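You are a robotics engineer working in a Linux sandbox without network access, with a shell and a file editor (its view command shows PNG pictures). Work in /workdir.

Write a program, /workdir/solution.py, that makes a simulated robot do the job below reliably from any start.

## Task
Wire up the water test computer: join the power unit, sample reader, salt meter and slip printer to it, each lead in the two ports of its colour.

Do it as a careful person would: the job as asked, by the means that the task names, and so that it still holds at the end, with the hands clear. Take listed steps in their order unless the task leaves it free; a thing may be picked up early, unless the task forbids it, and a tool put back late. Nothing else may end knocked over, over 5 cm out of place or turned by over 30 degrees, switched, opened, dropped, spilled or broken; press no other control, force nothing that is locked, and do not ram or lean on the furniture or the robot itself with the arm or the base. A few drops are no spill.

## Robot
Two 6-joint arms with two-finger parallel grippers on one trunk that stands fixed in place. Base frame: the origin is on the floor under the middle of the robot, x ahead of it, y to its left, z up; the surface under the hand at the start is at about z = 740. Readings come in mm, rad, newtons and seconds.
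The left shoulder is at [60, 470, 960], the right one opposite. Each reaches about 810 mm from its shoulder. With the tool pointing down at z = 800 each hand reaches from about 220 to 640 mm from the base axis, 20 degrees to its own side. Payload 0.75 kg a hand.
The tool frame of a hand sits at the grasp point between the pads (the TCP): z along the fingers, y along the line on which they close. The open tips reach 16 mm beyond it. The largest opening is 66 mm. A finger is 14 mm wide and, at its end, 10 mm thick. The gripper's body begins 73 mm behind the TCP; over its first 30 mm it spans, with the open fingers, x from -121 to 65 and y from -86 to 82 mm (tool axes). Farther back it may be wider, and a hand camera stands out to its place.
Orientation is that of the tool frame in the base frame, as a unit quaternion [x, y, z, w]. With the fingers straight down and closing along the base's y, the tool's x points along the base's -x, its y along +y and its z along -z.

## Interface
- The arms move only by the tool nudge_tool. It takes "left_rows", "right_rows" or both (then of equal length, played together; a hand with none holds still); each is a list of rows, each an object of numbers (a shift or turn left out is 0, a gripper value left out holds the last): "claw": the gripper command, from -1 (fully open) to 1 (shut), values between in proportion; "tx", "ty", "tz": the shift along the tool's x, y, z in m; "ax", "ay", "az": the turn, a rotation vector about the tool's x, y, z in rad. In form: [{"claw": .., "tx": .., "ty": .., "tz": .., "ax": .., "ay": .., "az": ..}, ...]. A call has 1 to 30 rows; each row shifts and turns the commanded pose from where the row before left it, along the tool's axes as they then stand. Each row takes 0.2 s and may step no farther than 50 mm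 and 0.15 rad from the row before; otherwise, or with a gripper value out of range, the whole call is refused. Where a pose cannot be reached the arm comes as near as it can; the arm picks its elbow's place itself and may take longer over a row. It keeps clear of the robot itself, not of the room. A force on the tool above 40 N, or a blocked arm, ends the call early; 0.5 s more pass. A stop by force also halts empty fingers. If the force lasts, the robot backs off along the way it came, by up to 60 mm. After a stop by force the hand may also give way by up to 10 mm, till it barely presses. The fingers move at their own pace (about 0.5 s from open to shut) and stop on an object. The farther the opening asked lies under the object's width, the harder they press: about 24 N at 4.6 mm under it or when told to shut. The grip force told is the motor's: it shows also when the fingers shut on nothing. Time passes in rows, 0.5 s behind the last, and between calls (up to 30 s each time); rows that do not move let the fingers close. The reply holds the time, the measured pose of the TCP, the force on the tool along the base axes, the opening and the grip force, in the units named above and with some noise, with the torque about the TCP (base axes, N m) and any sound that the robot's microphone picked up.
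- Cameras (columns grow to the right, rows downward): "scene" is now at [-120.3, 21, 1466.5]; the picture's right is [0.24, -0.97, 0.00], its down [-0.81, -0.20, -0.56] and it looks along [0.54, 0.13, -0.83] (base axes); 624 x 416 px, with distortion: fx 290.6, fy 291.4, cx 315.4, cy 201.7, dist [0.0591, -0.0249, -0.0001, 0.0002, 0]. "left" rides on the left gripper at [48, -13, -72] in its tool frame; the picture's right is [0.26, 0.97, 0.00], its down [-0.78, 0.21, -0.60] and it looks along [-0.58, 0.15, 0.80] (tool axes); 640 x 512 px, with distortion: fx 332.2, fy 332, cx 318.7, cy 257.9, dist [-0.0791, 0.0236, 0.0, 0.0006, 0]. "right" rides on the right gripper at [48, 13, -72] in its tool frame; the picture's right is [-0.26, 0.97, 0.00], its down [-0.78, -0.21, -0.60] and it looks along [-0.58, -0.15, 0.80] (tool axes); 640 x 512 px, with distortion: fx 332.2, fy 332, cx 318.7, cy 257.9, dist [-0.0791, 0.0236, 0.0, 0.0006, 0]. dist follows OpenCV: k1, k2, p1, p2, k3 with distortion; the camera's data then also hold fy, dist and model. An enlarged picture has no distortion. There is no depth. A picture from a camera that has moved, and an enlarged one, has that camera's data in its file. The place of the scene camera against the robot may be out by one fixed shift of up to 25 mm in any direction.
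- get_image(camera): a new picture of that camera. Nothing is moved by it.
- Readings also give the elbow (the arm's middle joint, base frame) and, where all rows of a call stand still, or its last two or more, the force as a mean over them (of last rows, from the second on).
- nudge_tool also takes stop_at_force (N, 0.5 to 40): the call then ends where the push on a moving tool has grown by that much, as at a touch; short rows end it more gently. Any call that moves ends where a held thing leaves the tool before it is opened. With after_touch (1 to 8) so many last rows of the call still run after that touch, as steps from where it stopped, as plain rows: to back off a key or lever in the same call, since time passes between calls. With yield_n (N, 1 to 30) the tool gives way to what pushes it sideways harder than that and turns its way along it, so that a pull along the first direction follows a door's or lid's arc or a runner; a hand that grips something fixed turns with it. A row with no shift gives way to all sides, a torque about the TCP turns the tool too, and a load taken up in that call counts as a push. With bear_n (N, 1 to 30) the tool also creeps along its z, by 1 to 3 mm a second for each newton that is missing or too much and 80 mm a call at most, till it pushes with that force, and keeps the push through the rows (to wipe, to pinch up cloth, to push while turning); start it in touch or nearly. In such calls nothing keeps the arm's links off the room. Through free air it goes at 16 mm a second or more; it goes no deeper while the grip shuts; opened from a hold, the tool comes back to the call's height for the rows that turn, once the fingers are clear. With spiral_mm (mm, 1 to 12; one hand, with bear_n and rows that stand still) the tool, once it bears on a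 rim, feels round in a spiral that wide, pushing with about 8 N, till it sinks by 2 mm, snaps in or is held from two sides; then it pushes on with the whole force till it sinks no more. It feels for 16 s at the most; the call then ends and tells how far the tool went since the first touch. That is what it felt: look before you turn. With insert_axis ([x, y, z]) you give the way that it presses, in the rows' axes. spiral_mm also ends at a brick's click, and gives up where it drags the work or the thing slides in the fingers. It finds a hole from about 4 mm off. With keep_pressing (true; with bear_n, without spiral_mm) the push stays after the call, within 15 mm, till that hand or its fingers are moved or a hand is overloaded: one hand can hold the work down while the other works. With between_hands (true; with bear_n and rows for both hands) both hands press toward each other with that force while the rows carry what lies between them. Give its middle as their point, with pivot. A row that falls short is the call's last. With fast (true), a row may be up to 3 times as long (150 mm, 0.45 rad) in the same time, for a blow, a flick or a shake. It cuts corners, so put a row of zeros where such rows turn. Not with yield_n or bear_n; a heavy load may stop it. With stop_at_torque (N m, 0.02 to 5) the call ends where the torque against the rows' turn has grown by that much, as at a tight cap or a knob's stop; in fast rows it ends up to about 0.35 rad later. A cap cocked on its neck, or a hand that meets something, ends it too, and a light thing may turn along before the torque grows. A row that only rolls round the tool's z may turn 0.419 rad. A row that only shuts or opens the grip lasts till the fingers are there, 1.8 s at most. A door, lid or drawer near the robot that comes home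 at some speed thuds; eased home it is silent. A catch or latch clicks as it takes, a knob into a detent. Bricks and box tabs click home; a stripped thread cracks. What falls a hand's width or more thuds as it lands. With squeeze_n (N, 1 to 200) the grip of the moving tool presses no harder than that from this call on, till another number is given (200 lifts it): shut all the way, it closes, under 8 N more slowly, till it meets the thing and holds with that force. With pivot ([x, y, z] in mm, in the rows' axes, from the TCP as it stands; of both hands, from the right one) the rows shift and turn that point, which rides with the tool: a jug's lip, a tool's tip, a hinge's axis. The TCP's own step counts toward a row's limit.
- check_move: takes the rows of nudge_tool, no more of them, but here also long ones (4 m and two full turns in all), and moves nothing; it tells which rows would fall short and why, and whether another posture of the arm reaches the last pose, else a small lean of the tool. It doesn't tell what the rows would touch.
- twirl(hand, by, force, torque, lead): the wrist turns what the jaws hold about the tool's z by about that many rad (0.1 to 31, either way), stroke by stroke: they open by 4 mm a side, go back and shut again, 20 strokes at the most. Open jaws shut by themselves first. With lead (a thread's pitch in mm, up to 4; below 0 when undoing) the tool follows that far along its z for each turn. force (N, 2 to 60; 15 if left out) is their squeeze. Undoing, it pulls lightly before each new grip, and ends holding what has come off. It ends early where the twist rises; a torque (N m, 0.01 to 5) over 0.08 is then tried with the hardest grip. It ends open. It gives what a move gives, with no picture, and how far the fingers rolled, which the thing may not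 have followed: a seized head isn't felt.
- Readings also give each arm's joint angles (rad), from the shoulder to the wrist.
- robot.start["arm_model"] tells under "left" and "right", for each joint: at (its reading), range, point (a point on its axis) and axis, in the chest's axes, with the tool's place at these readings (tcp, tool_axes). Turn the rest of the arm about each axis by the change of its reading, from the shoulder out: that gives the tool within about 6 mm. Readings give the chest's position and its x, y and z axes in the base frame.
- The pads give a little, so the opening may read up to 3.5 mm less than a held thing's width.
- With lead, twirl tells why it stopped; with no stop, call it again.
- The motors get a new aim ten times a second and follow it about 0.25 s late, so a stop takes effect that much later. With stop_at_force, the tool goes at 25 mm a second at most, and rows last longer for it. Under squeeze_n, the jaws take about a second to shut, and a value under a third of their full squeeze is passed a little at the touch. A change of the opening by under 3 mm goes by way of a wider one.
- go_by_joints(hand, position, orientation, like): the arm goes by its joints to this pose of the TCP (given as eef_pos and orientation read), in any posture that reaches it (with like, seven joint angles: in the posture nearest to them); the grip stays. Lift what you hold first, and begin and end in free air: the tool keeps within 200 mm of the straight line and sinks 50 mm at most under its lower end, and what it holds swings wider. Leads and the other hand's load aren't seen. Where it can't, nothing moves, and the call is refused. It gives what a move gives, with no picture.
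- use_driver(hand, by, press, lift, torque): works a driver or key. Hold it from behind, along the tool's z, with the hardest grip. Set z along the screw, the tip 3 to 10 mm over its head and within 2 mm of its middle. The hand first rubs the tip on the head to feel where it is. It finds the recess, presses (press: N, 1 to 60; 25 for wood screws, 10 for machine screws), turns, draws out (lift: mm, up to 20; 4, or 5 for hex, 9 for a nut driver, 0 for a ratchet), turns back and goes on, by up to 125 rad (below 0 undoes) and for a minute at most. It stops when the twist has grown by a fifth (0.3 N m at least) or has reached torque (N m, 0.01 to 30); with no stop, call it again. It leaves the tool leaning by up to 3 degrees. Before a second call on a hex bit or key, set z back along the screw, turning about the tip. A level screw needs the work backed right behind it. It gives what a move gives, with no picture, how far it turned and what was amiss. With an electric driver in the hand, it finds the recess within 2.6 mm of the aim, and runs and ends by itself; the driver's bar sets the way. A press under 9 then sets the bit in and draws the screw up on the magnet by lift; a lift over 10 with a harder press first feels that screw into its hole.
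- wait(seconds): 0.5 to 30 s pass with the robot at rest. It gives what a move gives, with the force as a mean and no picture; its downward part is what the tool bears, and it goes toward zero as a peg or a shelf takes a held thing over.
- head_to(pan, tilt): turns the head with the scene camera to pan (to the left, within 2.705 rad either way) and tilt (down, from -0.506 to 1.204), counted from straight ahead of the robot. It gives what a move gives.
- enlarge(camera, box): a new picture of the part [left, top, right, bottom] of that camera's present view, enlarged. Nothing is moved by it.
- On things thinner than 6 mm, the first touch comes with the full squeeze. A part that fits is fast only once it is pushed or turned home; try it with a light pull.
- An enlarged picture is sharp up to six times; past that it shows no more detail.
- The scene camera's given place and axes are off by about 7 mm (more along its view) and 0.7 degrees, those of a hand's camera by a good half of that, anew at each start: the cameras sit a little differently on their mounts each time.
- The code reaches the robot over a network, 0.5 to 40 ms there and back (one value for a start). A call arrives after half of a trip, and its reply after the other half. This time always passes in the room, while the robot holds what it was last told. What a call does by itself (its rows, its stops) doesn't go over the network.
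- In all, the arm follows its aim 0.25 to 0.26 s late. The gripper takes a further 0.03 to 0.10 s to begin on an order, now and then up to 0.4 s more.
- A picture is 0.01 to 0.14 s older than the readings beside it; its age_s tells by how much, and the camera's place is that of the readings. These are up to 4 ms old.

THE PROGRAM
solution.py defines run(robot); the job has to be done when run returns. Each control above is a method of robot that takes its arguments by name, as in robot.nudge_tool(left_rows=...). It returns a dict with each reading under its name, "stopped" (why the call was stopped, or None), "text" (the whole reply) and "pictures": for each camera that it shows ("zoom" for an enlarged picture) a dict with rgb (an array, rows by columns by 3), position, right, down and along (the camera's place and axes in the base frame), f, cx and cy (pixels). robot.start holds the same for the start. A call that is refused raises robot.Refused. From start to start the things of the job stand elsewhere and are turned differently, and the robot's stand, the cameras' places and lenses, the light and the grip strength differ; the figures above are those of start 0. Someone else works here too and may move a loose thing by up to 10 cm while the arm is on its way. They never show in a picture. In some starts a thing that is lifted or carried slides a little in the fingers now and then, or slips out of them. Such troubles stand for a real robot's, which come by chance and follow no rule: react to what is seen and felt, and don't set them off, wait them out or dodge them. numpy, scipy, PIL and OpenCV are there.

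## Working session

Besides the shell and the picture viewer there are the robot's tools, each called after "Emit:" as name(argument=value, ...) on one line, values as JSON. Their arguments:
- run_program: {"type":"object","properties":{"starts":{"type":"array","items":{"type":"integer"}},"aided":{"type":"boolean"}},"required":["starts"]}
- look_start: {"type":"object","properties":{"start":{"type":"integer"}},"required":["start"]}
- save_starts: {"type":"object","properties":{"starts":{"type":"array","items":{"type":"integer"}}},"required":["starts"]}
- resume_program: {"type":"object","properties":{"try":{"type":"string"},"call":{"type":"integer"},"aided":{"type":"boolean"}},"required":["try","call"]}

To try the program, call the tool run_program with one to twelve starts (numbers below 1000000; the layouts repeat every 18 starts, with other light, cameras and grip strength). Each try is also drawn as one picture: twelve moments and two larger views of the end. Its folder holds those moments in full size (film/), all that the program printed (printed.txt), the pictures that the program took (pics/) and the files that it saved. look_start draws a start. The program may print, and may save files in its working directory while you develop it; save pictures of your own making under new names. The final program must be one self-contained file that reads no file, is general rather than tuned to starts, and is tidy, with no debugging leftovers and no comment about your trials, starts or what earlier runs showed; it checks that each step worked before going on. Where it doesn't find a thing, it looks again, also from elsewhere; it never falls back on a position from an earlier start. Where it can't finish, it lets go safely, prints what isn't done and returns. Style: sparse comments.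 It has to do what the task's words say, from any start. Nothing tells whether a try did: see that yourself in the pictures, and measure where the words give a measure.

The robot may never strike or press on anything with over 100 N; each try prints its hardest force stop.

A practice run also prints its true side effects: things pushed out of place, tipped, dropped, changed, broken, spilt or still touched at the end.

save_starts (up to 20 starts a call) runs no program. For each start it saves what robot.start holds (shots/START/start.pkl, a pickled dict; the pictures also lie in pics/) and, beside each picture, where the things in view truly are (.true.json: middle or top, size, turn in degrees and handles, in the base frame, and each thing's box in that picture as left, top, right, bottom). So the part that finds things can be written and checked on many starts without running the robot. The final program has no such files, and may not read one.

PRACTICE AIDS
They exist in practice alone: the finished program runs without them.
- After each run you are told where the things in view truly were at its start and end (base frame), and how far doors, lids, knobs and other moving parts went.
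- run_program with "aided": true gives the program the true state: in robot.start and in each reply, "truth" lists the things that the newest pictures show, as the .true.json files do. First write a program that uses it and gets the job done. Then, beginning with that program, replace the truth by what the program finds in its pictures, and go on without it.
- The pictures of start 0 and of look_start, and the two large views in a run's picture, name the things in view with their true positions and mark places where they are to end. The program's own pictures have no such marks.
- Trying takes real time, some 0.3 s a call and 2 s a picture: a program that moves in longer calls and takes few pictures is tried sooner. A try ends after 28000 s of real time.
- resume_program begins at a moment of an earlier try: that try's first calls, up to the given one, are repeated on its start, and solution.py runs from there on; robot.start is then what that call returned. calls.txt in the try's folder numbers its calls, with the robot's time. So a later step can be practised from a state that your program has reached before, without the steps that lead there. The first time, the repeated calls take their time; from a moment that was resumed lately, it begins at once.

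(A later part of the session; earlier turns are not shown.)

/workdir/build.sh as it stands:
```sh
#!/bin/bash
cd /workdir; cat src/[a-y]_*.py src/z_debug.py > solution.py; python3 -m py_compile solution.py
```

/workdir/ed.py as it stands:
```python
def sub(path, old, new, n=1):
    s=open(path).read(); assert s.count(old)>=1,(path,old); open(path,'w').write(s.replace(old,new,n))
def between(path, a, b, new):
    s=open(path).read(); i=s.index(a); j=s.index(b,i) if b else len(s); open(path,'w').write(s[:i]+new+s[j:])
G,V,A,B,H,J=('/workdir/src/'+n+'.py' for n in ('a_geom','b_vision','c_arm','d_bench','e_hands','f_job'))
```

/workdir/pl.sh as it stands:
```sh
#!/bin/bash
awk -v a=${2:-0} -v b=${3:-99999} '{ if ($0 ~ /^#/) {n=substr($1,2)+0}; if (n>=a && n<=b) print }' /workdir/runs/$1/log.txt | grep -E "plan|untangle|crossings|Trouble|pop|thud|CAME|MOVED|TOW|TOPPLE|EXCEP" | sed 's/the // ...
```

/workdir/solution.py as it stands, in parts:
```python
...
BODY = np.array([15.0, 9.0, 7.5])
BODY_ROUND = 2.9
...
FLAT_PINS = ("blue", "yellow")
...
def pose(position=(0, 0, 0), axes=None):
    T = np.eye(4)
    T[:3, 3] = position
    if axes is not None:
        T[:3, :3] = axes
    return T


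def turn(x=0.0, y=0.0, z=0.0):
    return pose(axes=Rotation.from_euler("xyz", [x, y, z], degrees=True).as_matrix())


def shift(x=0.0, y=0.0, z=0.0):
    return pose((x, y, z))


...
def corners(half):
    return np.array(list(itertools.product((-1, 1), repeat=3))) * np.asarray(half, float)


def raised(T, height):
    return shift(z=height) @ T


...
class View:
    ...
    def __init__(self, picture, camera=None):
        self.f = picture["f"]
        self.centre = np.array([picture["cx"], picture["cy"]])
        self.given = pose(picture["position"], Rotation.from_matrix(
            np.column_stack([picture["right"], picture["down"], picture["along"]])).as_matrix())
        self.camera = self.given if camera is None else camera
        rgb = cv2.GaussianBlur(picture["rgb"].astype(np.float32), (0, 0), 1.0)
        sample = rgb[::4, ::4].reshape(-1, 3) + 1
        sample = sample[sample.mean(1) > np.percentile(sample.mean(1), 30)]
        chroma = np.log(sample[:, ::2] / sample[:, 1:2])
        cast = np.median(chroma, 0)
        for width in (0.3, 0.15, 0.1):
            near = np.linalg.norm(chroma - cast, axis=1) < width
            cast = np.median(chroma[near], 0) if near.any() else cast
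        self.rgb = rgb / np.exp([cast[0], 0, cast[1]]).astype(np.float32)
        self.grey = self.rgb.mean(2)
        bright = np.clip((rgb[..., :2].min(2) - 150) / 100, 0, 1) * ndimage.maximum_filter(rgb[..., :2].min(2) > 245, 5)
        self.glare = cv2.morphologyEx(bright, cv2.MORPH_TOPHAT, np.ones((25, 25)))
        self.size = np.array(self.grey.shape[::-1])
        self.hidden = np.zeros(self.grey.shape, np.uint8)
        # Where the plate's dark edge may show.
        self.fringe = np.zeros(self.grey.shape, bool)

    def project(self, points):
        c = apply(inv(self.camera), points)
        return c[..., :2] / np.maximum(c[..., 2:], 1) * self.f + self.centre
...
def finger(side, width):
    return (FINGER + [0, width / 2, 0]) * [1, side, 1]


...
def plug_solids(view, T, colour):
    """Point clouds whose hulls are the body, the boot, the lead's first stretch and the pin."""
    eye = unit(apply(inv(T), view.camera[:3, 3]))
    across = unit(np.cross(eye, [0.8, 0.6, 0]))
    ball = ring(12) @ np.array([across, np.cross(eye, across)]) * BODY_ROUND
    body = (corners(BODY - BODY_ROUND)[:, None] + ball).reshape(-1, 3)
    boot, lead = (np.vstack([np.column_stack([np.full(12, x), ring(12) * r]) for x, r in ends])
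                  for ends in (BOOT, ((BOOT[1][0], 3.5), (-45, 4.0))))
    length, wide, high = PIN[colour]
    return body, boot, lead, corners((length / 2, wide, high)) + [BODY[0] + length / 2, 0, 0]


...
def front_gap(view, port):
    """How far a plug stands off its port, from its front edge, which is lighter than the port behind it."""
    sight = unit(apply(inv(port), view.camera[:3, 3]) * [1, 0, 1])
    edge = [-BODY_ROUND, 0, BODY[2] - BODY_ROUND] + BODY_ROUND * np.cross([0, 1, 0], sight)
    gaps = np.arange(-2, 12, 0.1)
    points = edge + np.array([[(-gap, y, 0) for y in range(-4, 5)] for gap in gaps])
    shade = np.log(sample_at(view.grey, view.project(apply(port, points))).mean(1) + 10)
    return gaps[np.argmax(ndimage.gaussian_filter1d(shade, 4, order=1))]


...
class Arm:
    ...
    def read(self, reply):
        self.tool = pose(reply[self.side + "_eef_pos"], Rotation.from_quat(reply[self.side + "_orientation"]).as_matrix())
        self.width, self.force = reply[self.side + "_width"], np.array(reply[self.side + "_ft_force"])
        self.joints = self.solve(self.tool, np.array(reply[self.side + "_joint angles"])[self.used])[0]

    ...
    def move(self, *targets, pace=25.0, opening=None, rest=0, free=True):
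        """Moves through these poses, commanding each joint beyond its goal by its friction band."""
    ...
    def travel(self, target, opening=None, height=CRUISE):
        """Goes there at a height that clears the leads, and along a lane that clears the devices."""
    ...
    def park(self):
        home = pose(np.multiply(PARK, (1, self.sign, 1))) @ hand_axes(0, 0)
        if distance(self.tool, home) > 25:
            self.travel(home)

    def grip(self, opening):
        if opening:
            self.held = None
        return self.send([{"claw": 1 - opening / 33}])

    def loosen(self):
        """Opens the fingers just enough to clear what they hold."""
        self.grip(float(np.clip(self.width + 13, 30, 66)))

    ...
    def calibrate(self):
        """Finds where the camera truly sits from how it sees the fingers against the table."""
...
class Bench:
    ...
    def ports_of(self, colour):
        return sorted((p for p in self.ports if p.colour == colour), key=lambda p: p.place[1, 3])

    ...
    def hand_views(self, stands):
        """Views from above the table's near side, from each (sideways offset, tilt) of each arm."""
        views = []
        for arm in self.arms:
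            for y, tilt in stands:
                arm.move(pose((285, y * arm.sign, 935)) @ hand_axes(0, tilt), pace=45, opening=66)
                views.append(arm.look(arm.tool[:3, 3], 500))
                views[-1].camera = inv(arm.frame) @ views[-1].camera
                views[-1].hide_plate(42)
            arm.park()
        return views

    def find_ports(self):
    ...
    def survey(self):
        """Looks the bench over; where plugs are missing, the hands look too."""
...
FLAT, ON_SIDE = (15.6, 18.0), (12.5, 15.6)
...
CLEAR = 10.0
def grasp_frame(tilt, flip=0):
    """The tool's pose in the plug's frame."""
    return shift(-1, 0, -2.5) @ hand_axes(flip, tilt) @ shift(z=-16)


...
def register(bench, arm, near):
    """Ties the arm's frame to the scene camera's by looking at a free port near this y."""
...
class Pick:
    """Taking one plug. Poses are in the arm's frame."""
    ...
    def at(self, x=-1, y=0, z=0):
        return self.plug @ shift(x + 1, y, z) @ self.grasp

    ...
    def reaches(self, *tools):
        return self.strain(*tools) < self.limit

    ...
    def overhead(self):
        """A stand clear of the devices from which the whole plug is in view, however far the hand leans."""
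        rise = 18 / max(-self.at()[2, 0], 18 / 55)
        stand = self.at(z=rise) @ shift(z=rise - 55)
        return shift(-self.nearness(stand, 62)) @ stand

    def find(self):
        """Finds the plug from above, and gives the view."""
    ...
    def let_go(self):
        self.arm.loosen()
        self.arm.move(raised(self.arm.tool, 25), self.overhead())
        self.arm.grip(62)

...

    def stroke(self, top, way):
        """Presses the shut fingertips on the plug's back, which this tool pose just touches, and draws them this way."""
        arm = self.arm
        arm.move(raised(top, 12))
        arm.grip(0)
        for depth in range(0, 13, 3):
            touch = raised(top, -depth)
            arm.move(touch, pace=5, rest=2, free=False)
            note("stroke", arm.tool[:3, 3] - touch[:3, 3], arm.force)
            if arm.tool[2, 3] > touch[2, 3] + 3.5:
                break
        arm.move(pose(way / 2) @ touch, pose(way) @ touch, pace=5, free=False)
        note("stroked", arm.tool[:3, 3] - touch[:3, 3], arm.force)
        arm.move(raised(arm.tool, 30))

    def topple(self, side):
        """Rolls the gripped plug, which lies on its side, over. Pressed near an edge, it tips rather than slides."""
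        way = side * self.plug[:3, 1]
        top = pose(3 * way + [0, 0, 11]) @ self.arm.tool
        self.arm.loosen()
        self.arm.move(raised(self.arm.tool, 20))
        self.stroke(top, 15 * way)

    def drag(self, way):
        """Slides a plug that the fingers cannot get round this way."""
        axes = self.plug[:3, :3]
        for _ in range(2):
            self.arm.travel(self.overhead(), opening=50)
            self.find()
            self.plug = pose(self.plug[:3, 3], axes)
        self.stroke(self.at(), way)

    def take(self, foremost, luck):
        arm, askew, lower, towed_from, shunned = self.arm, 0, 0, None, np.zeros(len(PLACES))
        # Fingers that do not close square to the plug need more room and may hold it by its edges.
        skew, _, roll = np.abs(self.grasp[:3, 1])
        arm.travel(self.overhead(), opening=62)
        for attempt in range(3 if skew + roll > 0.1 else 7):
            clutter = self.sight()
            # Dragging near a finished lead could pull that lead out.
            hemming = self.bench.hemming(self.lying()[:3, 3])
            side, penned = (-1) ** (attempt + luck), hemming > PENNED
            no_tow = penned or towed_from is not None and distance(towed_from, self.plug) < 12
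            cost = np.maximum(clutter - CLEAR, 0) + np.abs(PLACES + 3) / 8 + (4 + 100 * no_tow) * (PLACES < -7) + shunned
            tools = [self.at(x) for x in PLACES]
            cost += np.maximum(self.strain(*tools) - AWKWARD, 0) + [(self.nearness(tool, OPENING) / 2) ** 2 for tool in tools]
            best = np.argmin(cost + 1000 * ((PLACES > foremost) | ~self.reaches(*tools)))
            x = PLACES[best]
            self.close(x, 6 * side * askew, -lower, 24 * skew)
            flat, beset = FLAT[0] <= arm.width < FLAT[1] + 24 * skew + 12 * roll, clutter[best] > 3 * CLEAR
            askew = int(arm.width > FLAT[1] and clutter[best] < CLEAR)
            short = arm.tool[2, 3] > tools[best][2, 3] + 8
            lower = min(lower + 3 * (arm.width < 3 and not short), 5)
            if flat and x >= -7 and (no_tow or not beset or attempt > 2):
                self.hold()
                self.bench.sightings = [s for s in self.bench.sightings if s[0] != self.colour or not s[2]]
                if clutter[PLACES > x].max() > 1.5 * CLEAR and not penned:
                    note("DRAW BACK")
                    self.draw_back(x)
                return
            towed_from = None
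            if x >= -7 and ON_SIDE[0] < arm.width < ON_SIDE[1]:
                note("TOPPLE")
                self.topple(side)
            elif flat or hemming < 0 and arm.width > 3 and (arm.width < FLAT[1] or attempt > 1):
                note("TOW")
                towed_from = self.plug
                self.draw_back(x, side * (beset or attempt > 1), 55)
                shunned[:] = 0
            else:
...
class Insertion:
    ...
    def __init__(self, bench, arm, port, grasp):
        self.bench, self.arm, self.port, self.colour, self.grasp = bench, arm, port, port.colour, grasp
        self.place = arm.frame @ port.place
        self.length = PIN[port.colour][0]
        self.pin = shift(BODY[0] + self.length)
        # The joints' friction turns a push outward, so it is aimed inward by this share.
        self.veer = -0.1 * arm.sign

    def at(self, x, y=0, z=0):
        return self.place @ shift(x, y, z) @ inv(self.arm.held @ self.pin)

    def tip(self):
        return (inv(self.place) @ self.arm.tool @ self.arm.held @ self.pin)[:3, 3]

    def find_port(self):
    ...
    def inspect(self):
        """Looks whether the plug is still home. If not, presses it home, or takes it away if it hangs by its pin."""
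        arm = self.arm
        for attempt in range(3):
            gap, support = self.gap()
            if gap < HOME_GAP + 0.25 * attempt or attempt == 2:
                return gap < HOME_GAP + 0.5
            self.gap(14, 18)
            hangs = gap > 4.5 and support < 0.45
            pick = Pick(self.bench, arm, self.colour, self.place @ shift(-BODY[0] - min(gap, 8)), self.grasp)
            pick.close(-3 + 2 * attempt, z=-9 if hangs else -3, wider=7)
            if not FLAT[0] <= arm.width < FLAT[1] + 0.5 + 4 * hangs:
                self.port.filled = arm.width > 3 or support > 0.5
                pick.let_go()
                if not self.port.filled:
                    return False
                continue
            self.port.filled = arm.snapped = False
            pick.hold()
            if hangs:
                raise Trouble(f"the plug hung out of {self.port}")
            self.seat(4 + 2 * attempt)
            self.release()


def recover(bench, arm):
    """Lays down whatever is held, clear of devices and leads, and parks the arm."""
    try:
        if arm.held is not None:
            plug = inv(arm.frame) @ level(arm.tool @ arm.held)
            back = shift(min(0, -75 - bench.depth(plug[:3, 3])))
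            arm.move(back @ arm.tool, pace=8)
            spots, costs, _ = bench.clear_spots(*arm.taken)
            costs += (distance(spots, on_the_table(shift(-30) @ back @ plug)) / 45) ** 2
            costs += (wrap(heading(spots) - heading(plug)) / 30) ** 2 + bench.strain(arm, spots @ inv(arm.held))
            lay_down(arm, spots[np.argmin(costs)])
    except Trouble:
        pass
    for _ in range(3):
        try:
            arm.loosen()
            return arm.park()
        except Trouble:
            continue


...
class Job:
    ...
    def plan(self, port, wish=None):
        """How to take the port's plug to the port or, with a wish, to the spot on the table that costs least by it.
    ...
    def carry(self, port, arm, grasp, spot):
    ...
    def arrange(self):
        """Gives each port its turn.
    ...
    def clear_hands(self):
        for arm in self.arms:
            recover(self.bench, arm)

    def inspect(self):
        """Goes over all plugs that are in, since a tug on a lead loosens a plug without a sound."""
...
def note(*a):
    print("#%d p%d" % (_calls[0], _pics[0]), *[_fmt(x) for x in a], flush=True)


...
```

```bash
cd /workdir; ./pl.sh 034_start170 0 520 | tail -22; python3 sq.py 034_start170 380 700
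```

```text
#136 p22 plan yellow computer <361 -25 y15> right t20 c0.02 
#169 p30 plan red computer <343 -103 y18> right t0 c25.39 spot <292 -168 y0> wish
#176 p32 TOW
#197 p34 plan yellow slip printer <403 -173 y-6> right t20 c0.29 
#231 p42 plan black computer <368 68 y-30> left t20 c0.02 
#273 p52 plan blue computer <344 109 y-36> left t14 c21.70 spot <388 -24 y-18> wish
#282 p54 !! ['heard: pop']
#291 p54 CAME OUT black computer
#305 p55 plan black computer <481 -31 y-39> left t38 c117.86 
Trouble: left arm was stopped: STOP 40 N 
#313 p55 plan black computer <481 -31 y-39> left t38 c117.86 
Trouble: left arm was stopped: STOP 40 N 
#323 p56 plan black computer <481 -31 y-39> left t38 c117.86 
Trouble: left arm was stopped: STOP 40 N 
#333 p57 plan black power unit <442 182 y39> left t20 c0.22 
#369 p66 plan black computer <441 30 y-63> left t0 c40.14 spot <280 120 y0> wish
#391 p69 plan blue computer <406 125 y-27> left t20 c8.90 spot <400 -42 y-18> 
#408 p71 plan blue computer <402 -43 y-51> right t26 c1.21 
#444 p79 plan red computer <298 -163 y9> right t0 c10.68 spot <364 -42 y-18> 
#461 p81 plan red computer <371 -46 y9> left t38 c3.34 
#506 p91 plan black computer <295 13 y-59> left t-15 c13.49 spot <304 282 y0> 
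#513 p93 TOPPLE
```

View /workdir/v/m.png

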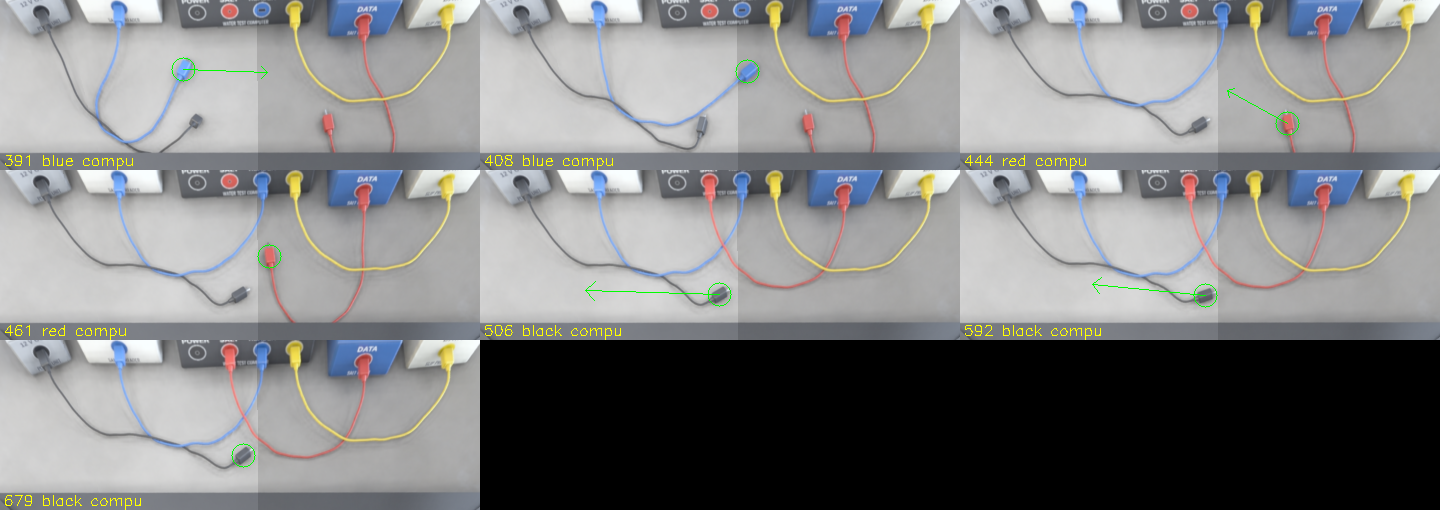

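```bash
cd /workdir; cat > e1.py <<'EOF'
from ed import *
between(H, "    def stroke(self, top, way):", "    def take(self, foremost, luck):", '''    def topple(self, side):
        """Rolls a plug that lies on its side over, holding it by its round boot."""
        arm, grasp = self.arm, grasp_frame(5, 180 * (self.grasp[1, 1] < 0))
        lean = lambda roll, z=0: self.plug @ shift(-22, 0, z) @ turn(x=roll) @ grasp
        first, last = (next((s * roll for roll in (38, 30, 20) if self.reaches(lean(s * roll))[0]), 0) for s in (-side, side))
        arm.loosen()
        arm.move(raised(arm.tool, 25), lean(first, 25), lean(first), opening=22, rest=2)
        arm.grip(0)
        note("boot", first, last, arm.width)
        arm.move(lean(first, 4), lean(0, 4), lean(last, 4), lean(last), rest=1)
        arm.grip(22)

    def drag(self, way):
        """Slides a plug that the fingers cannot get round this way, with their shut tips on its back."""
        arm, axes = self.arm, self.plug[:3, :3]
        for _ in range(2):
            arm.travel(self.overhead(), opening=50)
            self.find()
            self.plug = pose(self.plug[:3, 3], axes)
        arm.grip(0)
        arm.move(self.at(z=15), rest=1)
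        for depth in range(0, 13, 3):
            touch = self.at(z=-depth)
            arm.move(touch, pace=5, rest=2, free=False)
            note("drag", arm.tool[:3, 3] - touch[:3, 3], arm.force)
            if arm.tool[2, 3] > touch[2, 3] + 3.5:
                break
        arm.move(pose(way / 2) @ touch, pose(way) @ touch, pace=5, free=False)
        note("dragged", arm.tool[:3, 3] - touch[:3, 3], arm.force)
        arm.move(raised(arm.tool, 40))

''')
sub(H, '''            flat, beset = FLAT[0] <= arm.width < FLAT[1] + 24 * skew + 12 * roll, clutter[best] > 3 * CLEAR
''', '''            # A round pin also goes in with its plug on its side.
            narrowest = FLAT[0] if self.colour in FLAT_PINS else ON_SIDE[0]
            flat, beset = narrowest <= arm.width < FLAT[1] + 24 * skew + 12 * roll, clutter[best] > 3 * CLEAR
''')
sub(H, "if x >= -7 and ON_SIDE[0] < arm.width < ON_SIDE[1]:", "if x >= -7 and not flat and ON_SIDE[0] < arm.width < ON_SIDE[1]:")
sub(V, '''        self.fringe = np.zeros(self.grey.shape, bool)
''', '''        self.fringe = np.zeros(self.grey.shape, bool)
        # Half the size of the plug that is looked for.
        self.body = BODY
''')
sub(V, "body = (corners(BODY - BODY_ROUND)", "body = (corners(view.body - BODY_ROUND)")
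sub(V, "edge = [-BODY_ROUND, 0, BODY[2] - BODY_ROUND]", "edge = [-BODY_ROUND, 0, view.body[2] - BODY_ROUND]")
sub(H, '''        self.veer = -0.1 * arm.sign
''', '''        self.veer = -0.1 * arm.sign
        self.widths, self.body = (FLAT, BODY) if arm.width >= FLAT[0] else (ON_SIDE, BODY[[0, 2, 1]])

    def look(self, point, radius):
        view = self.arm.look(point, radius)
        view.body = self.body
        return view
''')
s = open(H).read(); i = s.index("    def at(self, x, y=0, z=0):\n        return self.place"); j = s.index("def recover")
open(H, "w").write(s[:i] + s[i:j].replace("arm.look(", "self.look(") + s[j:])
sub(H, "if not FLAT[0] <= arm.width < FLAT[1] + 0.5 + 4 * hangs:", "if not self.widths[0] <= arm.width < self.widths[1] + 0.5 + 4 * hangs:")
EOF
python3 e1.py; cat > test_hook.py <<'EOF'

def _work(self):
    bench = self.bench
    for arm in self.arms: arm.park()
    for arm in self.arms: arm.calibrate(); arm.park()
    bench.find_ports()
    for arm in self.arms: register(bench, arm, 190 * arm.sign); arm.park()
    def look(): bench.sightings = []; bench.survey(); self.arrange()
    for colour in ("red", "blue", "black"):
        try:
            look()
            port = next(p for p in bench.ports_of(colour) if not p.on_computer)
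            arm = self.arms[colour == "red"]
            pick = Pick(bench, arm, colour, arm.frame @ port.plug, grasp_frame(5))
            for k in range(3):
                note("TEST take", colour, k)
                pick.take(9, k)
                if arm.width < 15.6: pick.let_go(); break
                arm.move(pick.at(z=1), rest=1)
                pick.topple((-1) ** k); pick.let_go(); pick.find()
            look()
            note("TEST carry", colour)
            self.carry(*self.plan(port))
        except (*self.faults, TypeError) as t: note("TEST trouble", str(t)); self.clear_hands()
    self.inspect()
Job.work = _work
EOF
./build.sh; cat test_hook.py >> solution.py
```

```text
(no output)
```

Emit:
run_program(starts=[9,5])

```text
start 9: the program ran to its end; ended at 250 s after 185 calls; force stops 6, the hardest at 52 N; side effects: none; picture: runs/047_start9/film.png
truly, at the start (base frame, mm): blue lead middle [328.0, 405.0, 743.0]; blue plug middle [430.0, 505.0, 747.0], turned -78.0 degrees; blue plug middle [461.0, 354.0, 747.0], turned -78.0 degrees; black lead middle [356.0, 121.0, 744.0]; black plug middle [422.0, 249.0, 747.0], turned -60.0 degrees; black plug middle [498.0, 116.0, 747.0], turned -61.0 degrees; yellow lead middle [373.0, 4.0, 744.0]; yellow plug middle [502.0, 67.0, 748.0], turned -97.0 degrees; yellow plug middle [486.0, -86.0, 747.0], turned -96.0 degrees; red lead middle [334.0, -246.0, 743.0]; red plug middle [444.0, -152.0, 747.0], turned -82.0 degrees; red plug middle [466.0, -305.0, 747.0], turned -82.0 degrees; salt meter middle [626.0, -123.0, 780.0], turned -89.0 degrees; test computer middle [637.0, 102.0, 877.0], turned -84.0 degrees; sample reader middle [635.0, 341.0, 791.0], turned -87.0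 degrees; slip printer middle [634.0, -275.0, 805.0], turned -88.0 degrees
truly, at the end (base frame, mm): blue lead middle [341.0, 409.0, 743.0]; blue plug middle [456.0, 511.0, 747.0], turned -75.0 degrees; blue plug middle [461.0, 354.0, 747.0], turned -79.0 degrees; black lead middle [462.0, 323.0, 756.0]; black plug middle [565.0, 490.0, 780.0], turned -90.0 degrees; black plug middle [509.0, 115.0, 747.0], turned -141.0 degrees; yellow lead middle [412.0, 96.0, 743.0]; yellow plug middle [486.0, 108.0, 748.0], turned -167.0 degrees; yellow plug middle [483.0, -78.0, 747.0], turned -141.0 degrees; red lead middle [315.0, -242.0, 743.0]; red plug middle [444.0, -152.0, 747.0], turned -82.0 degrees; red plug middle [429.0, -316.0, 747.0], turned -83.0 degrees; reagent tablet box middle [400.0, 790.0, 748.0], turned 7.0 degrees; power unit middle [656.0, 491.0, 783.0], turned -90.0 degrees; sample reader middle [635.0, 341.0, 791.0], turned -87.0 degrees; slip printer middle [634.0, -275.0, 805.0], turned -88.0 degrees
truly, parts that move: white mailer right inner wall turns from 90 (shut) to 0 (open) degrees: 0 at the start, 0 to 0 on the way, 0 at the end
Not done: no plug is surely home in the black port of the computer, the blue port of the sample reader, the blue port of the computer, the red port of the salt meter, the red port of the computer, the yellow port of the slip printer, the yellow port of the computer.

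start 5: the program ran to its end; ended at 207 s after 152 calls; force stops 3, the hardest at 46 N; side effects: none; picture: runs/047_start5/film.png
truly, at the start (base frame, mm): blue lead middle [267.0, 357.0, 743.0]; blue plug middle [382.0, 443.0, 747.0], turned -86.0 degrees; blue plug middle [392.0, 289.0, 747.0], turned -86.0 degrees; black lead middle [336.0, 257.0, 743.0]; black plug middle [479.0, 265.0, 747.0], turned -120.0 degrees; black plug middle [403.0, 131.0, 747.0], turned -120.0 degrees; yellow lead middle [298.0, -73.0, 743.0]; yellow plug middle [404.0, 25.0, 747.0], turned -80.0 degrees; yellow plug middle [432.0, -127.0, 747.0], turned -80.0 degrees; red lead middle [306.0, -280.0, 743.0]; red plug middle [414.0, -183.0, 747.0], turned -80.0 degrees; red plug middle [440.0, -335.0, 747.0], turned -80.0 degrees; salt meter middle [595.0, -179.0, 780.0], turned -91.0 degrees; test computer middle [598.0, 47.0, 877.0], turned -88.0 degrees
truly, at the end (base frame, mm): blue lead middle [268.0, 358.0, 743.0]; blue plug middle [385.0, 440.0, 747.0], turned -86.0 degrees; blue plug middle [393.0, 289.0, 748.0], turned -87.0 degrees; black lead middle [346.0, 300.0, 752.0]; black plug middle [488.0, 423.0, 780.0], turned -82.0 degrees; black plug middle [403.0, 132.0, 747.0], turned -125.0 degrees; yellow lead middle [298.0, -73.0, 743.0]; yellow plug middle [404.0, 25.0, 747.0], turned -80.0 degrees; yellow plug middle [432.0, -127.0, 747.0], turned -80.0 degrees; red lead middle [307.0, -279.0, 743.0]; red plug middle [414.0, -183.0, 747.0], turned -80.0 degrees; red plug middle [442.0, -333.0, 747.0], turned -81.0 degrees; reagent tablet box middle [350.0, 740.0, 748.0], turned 7.0 degrees; power unit middle [578.0, 435.0, 783.0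], turned -82.0 degrees; slip printer middle [581.0, -333.0, 805.0], turned -91.0 degrees; sample reader middle [605.0, 288.0, 791.0], turned -90.0 degrees
Not done: no plug is surely home in the black port of the computer, the blue port of the sample reader, the blue port of the computer, the red port of the salt meter, the red port of the computer, the yellow port of the slip printer, the yellow port of the computer.
```

```bash
cd /workdir; for r in 047_start9 047_start5; do grep -E "TEST|grip|boot|TOPPLE|TOW|Trouble|!!|inspect" runs/$r/log.txt | sed 's/^#[0-9]* p[0-9]* //; s/TEST /\nT/; s/-3.00 0 //; s/ \[.*\] [0-9]*$//' | tr '\n' ' ' | sed 's/ T\([tc]\)/\n T\1/g' | cut -c1-360; echo; done
```

```text
 Ttake red 0 grip -15.00 0 16.70 TOW grip 16.80 boot -38 38 0.20 !! ['stopped in row 15 (right hand): the force on the tool passed its limit at 40 N (the readings are from after the stop)'] 
 Ttrouble the right arm was stopped: stopped in row 15 (right hand): the force on the tool passed its limit at 40 N (the readings are from after the stop); the commanded pose is now the measured one 
 Ttake blue 0 grip 17.10 boot -38 38 0.00 !! ['stopped in row 1 (left hand): the force on the tool passed its limit at 52 N (the readings are from after the stop)'] 
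 Ttake blue 1 grip 16.80 boot 38 -38 0.10 !! ['stopped in row 15 (left hand): the force on the tool passed its limit at 40 N (the readings are from after the stop)'] 
 Ttrouble the left arm was stopped: stopped in row 15 (left hand): the force on the tool passed its limit at 40 N (the readings are from after the stop); the commanded pose is now the measured one 
 Ttake black 0 grip 17.20 boot -30 0 0.20 !! ['stopped in row 1 (left hand): the force on the tool passed its limit at 40 N (the readings are from after the stop)'] 
 Ttake black 1 grip 17.00 boot 0 -38 0.00 !! ['stopped in row 1 (left hand): the force on the tool passed its limit at 50 N (the readings are from after the stop)'] 
 Ttake black 2 grip 17.00 boot -38 0 0.10 !! ['stopped in row 1 (left hand): the force on the tool passed its limit at 40 N (the readings are from after the stop)'] 
 Tcarry black grip 16.90 !! ['heard: snap'] inspect the black port of the power unit gap 0.10 1.00 47 0.49 


 Ttake red 0 grip 16.80 !! ['stopped in row 12 (right hand): the force on the tool passed its limit at 40 N (the readings are from after the stop)'] 
 Ttrouble the right arm was stopped: stopped in row 12 (right hand): the force on the tool passed its limit at 40 N (the readings are from after the stop); the commanded pose is now the measured one 
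 Ttake blue 0 grip 17.20 !! ['stopped in row 12 (left hand): the force on the tool passed its limit at 46 N (the readings are from after the stop)'] 
 Ttrouble the left arm was stopped: stopped in row 12 (left hand): the force on the tool passed its limit at 46 N (the readings are from after the stop); the commanded pose is now the measured one 
 Ttake black 0 grip 17.00 boot 0 20 0.00 !! ['stopped in row 1 (left hand): the force on the tool passed its limit at 40 N (the readings are from after the stop)'] 
 Ttake black 1 grip 17.00 boot 20 0 0.00 
 Ttake black 2 grip 17.00 boot 0 20 17.20 
 Tcarry black grip 17.10 !! ['heard: snap'] inspect the black port of the power unit gap 0.10 0.97 48 0.50 
```

```bash
cd /workdir; cat > e1.py <<'EOF'
from ed import *
between(H, "    def topple(self, side):", "    def drag(self, way):", '''    def topple(self, side):
        """Tips the gripped plug, which lies on its side, over with one rising finger."""
        arm, start = self.arm, self.arm.tool
        arm.grip(40)
        arm.move(*[pose(side * y * self.plug[:3, 1] + [0, 0, z]) @ start for y, z in ((11, 4), (18, 8), (32, 10))], pace=3, rest=1)

''')
EOF
python3 e1.py; cat > test_hook.py <<'EOF'

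def _work(self):
    bench = self.bench
    for arm in self.arms: arm.park()
    for arm in self.arms: arm.calibrate(); arm.park()
    bench.find_ports()
    for arm in self.arms: register(bench, arm, 190 * arm.sign); arm.park()
    def look(): bench.sightings = []; bench.survey(); self.arrange()
    for colour in ("red", "blue"):
        try:
            look()
            port = next(p for p in bench.ports_of(colour) if not p.on_computer)
            arm = self.arms[colour == "red"]
            pick = Pick(bench, arm, colour, arm.frame @ port.plug, grasp_frame(10))
            for k in range(5):
                note("TEST take", colour, k)
                pick.take(9, k)
                if arm.width < 15.6: pick.let_go(); break
                arm.move(pick.at(z=0), rest=1)
                start = arm.tool; arm.grip(40); side = (-1) ** k
                steps = [((11, 0), (20, 7), (28, 8), (60, 8)), ((11, -2), (70, -2)), ((11, 5), (70, 5))][k % 3]
                arm.move(*[pose(side * y * pick.plug[:3, 1] + [0, 0, z]) @ start for y, z in steps], pace=(3, 25, 12)[k % 3], rest=1)
                pick.plug = pose(side * 40 * pick.plug[:3, 1]) @ pick.plug
                pick.let_go(); pick.find()
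            look()
            note("TEST carry", colour)
            self.carry(*self.plan(port))
        except (*self.faults, TypeError) as t: note("TEST trouble", str(t)); self.clear_hands()
    self.inspect()
Job.work = _work
EOF
./build.sh; cat test_hook.py >> solution.py
```

```text
(no output)
```

Emit:
run_program(starts=[9,5])

```text
start 9: the program ran to its end; ended at 212 s after 163 calls; force stops 0; side effects: none; picture: runs/048_start9/film.png
truly, at the start (base frame, mm): blue lead middle [328.0, 405.0, 743.0]; blue plug middle [430.0, 505.0, 747.0], turned -78.0 degrees; blue plug middle [461.0, 354.0, 747.0], turned -78.0 degrees; black lead middle [356.0, 121.0, 744.0]; black plug middle [422.0, 249.0, 747.0], turned -60.0 degrees; black plug middle [498.0, 116.0, 747.0], turned -61.0 degrees; yellow lead middle [373.0, 4.0, 744.0]; yellow plug middle [502.0, 67.0, 748.0], turned -97.0 degrees; yellow plug middle [486.0, -86.0, 747.0], turned -96.0 degrees; red lead middle [334.0, -246.0, 743.0]; red plug middle [444.0, -152.0, 747.0], turned -82.0 degrees; red plug middle [466.0, -305.0, 747.0], turned -82.0 degrees; salt meter middle [626.0, -123.0, 780.0], turned -89.0 degrees; test computer middle [637.0, 102.0, 877.0], turned -84.0 degrees; sample reader middle [635.0, 341.0, 791.0], turned -87.0 degrees; slip printer middle [634.0, -275.0, 805.0], turned -88.0 degrees
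truly, at the end (base frame, mm): blue lead middle [397.0, 323.0, 752.0]; blue plug middle [544.0, 337.0, 780.0], turned -88.0 degrees; blue plug middle [463.0, 349.0, 747.0], turned -45.0 degrees; black lead middle [356.0, 121.0, 744.0]; black plug middle [422.0, 249.0, 747.0], turned -60.0 degrees; black plug middle [498.0, 116.0, 747.0], turned -61.0 degrees; yellow lead middle [373.0, 4.0, 744.0]; yellow plug middle [502.0, 67.0, 748.0], turned -97.0 degrees; yellow plug middle [486.0, -86.0, 747.0], turned -96.0 degrees; red lead middle [336.0, -239.0, 743.0]; red plug middle [444.0, -152.0, 747.0], turned -82.0 degrees; red plug middle [460.0, -254.0, 747.0], turned -61.0 degrees; reagent tablet box middle [400.0, 790.0, 748.0], turned 7.0 degrees; power unit middle [656.0, 491.0, 783.0], turned -90.0 degrees; sample reader middle [635.0, 341.0, 791.0], turned -87.0 degrees; slip printer middle [634.0, -275.0, 805.0], turned -88.0 degrees
truly, parts that move: white mailer right inner wall turns from 90 (shut) to 0 (open) degrees: 0 at the start, 0 to 0 on the way, 0 at the end
Not done: no plug is surely home in the black port of the power unit, the black port of the computer, the blue port of the computer, the red port of the salt meter, the red port of the computer, the yellow port of the slip printer, the yellow port of the computer.

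start 5: the program ran to its end; ended at 194 s after 148 calls; force stops 0; side effects: none; picture: runs/048_start5/film.png
truly, at the start (base frame, mm): blue lead middle [267.0, 357.0, 743.0]; blue plug middle [382.0, 443.0, 747.0], turned -86.0 degrees; blue plug middle [392.0, 289.0, 747.0], turned -86.0 degrees; black lead middle [336.0, 257.0, 743.0]; black plug middle [479.0, 265.0, 747.0], turned -120.0 degrees; black plug middle [403.0, 131.0, 747.0], turned -120.0 degrees; yellow lead middle [298.0, -73.0, 743.0]; yellow plug middle [404.0, 25.0, 747.0], turned -80.0 degrees; yellow plug middle [432.0, -127.0, 747.0], turned -80.0 degrees; red lead middle [306.0, -280.0, 743.0]; red plug middle [414.0, -183.0, 747.0], turned -80.0 degrees; red plug middle [440.0, -335.0, 747.0], turned -80.0 degrees; salt meter middle [595.0, -179.0, 780.0], turned -91.0 degrees; test computer middle [598.0, 47.0, 877.0], turned -88.0 degrees
truly, at the end (base frame, mm): blue lead middle [348.0, 311.0, 752.0]; blue plug middle [515.0, 288.0, 780.0], turned -90.0 degrees; blue plug middle [393.0, 285.0, 747.0], turned -74.0 degrees; black lead middle [336.0, 257.0, 743.0]; black plug middle [479.0, 265.0, 747.0], turned -120.0 degrees; black plug middle [403.0, 131.0, 747.0], turned -120.0 degrees; yellow lead middle [298.0, -73.0, 743.0]; yellow plug middle [404.0, 25.0, 747.0], turned -80.0 degrees; yellow plug middle [432.0, -127.0, 747.0], turned -80.0 degrees; red lead middle [306.0, -280.0, 743.0]; red plug middle [414.0, -183.0, 747.0], turned -80.0 degrees; red plug middle [440.0, -335.0, 747.0], turned -80.0 degrees; reagent tablet box middle [350.0, 740.0, 748.0], turned 7.0 degrees; power unit middle [577.0, 435.0, 783.0], turned -82.0 degrees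; slip printer middle [581.0, -333.0, 805.0], turned -91.0 degrees; sample reader middle [605.0, 288.0, 791.0], turned -90.0 degrees
truly, parts that move: white mailer right inner wall turns from 90 (shut) to 0 (open) degrees: 0 at the start, 0 to 0 on the way, 0 at the end
Not done: no plug is surely home in the black port of the power unit, the black port of the computer, the blue port of the computer, the red port of the computer, the red port of the salt meter, the yellow port of the slip printer, the yellow port of the computer.
```

```bash
cd /workdir; for r in 048_start9 048_start5; do grep -E "TEST|grip|boot|TOPPLE|TOW|Trouble|!!|inspect" runs/$r/log.txt | sed 's/^#[0-9]* p[0-9]* //; s/TEST /\nT/; s/-3.00 0 //; s/ \[.*\] [0-9]*$//' | tr '\n' ' ' | sed 's/ T\([tc]\)/\n T\1/g' | cut -c1-260; echo; done
```

```text
 Ttake red 0 grip 17.00 
 Ttake red 1 
 Ttrouble the red plug lies otherwise than it seemed 
 Ttake blue 0 grip 17.10 
 Ttake blue 1 grip 17.40 
 Ttake blue 2 grip 17.10 
 Ttake blue 3 grip 16.80 
 Ttake blue 4 grip 17.00 
 Tcarry blue grip 17.20 !! ['heard: snap'] inspect the blue port of the sample reader gap 0.10 0.99 45 0.74 


 Ttake red 0 
 Ttrouble the red plug lies otherwise than it seemed 
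 Ttake blue 0 grip 17.10 
 Ttake blue 1 grip 16.90 
 Ttake blue 2 grip 17.00 
 Ttake blue 3 grip 17.00 
 Ttake blue 4 grip 17.20 
 Tcarry blue grip -5.00 0 16.90 !! ['heard: snap'] inspect the blue port of the sample reader gap 0.00 1.00 41 0.73 
```

```bash
cd /workdir; mkdir -p old/src_v14 && cp src/*.py old/src_v14/; ./build.sh; grep -c "_work" solution.py
```

```text
0
```

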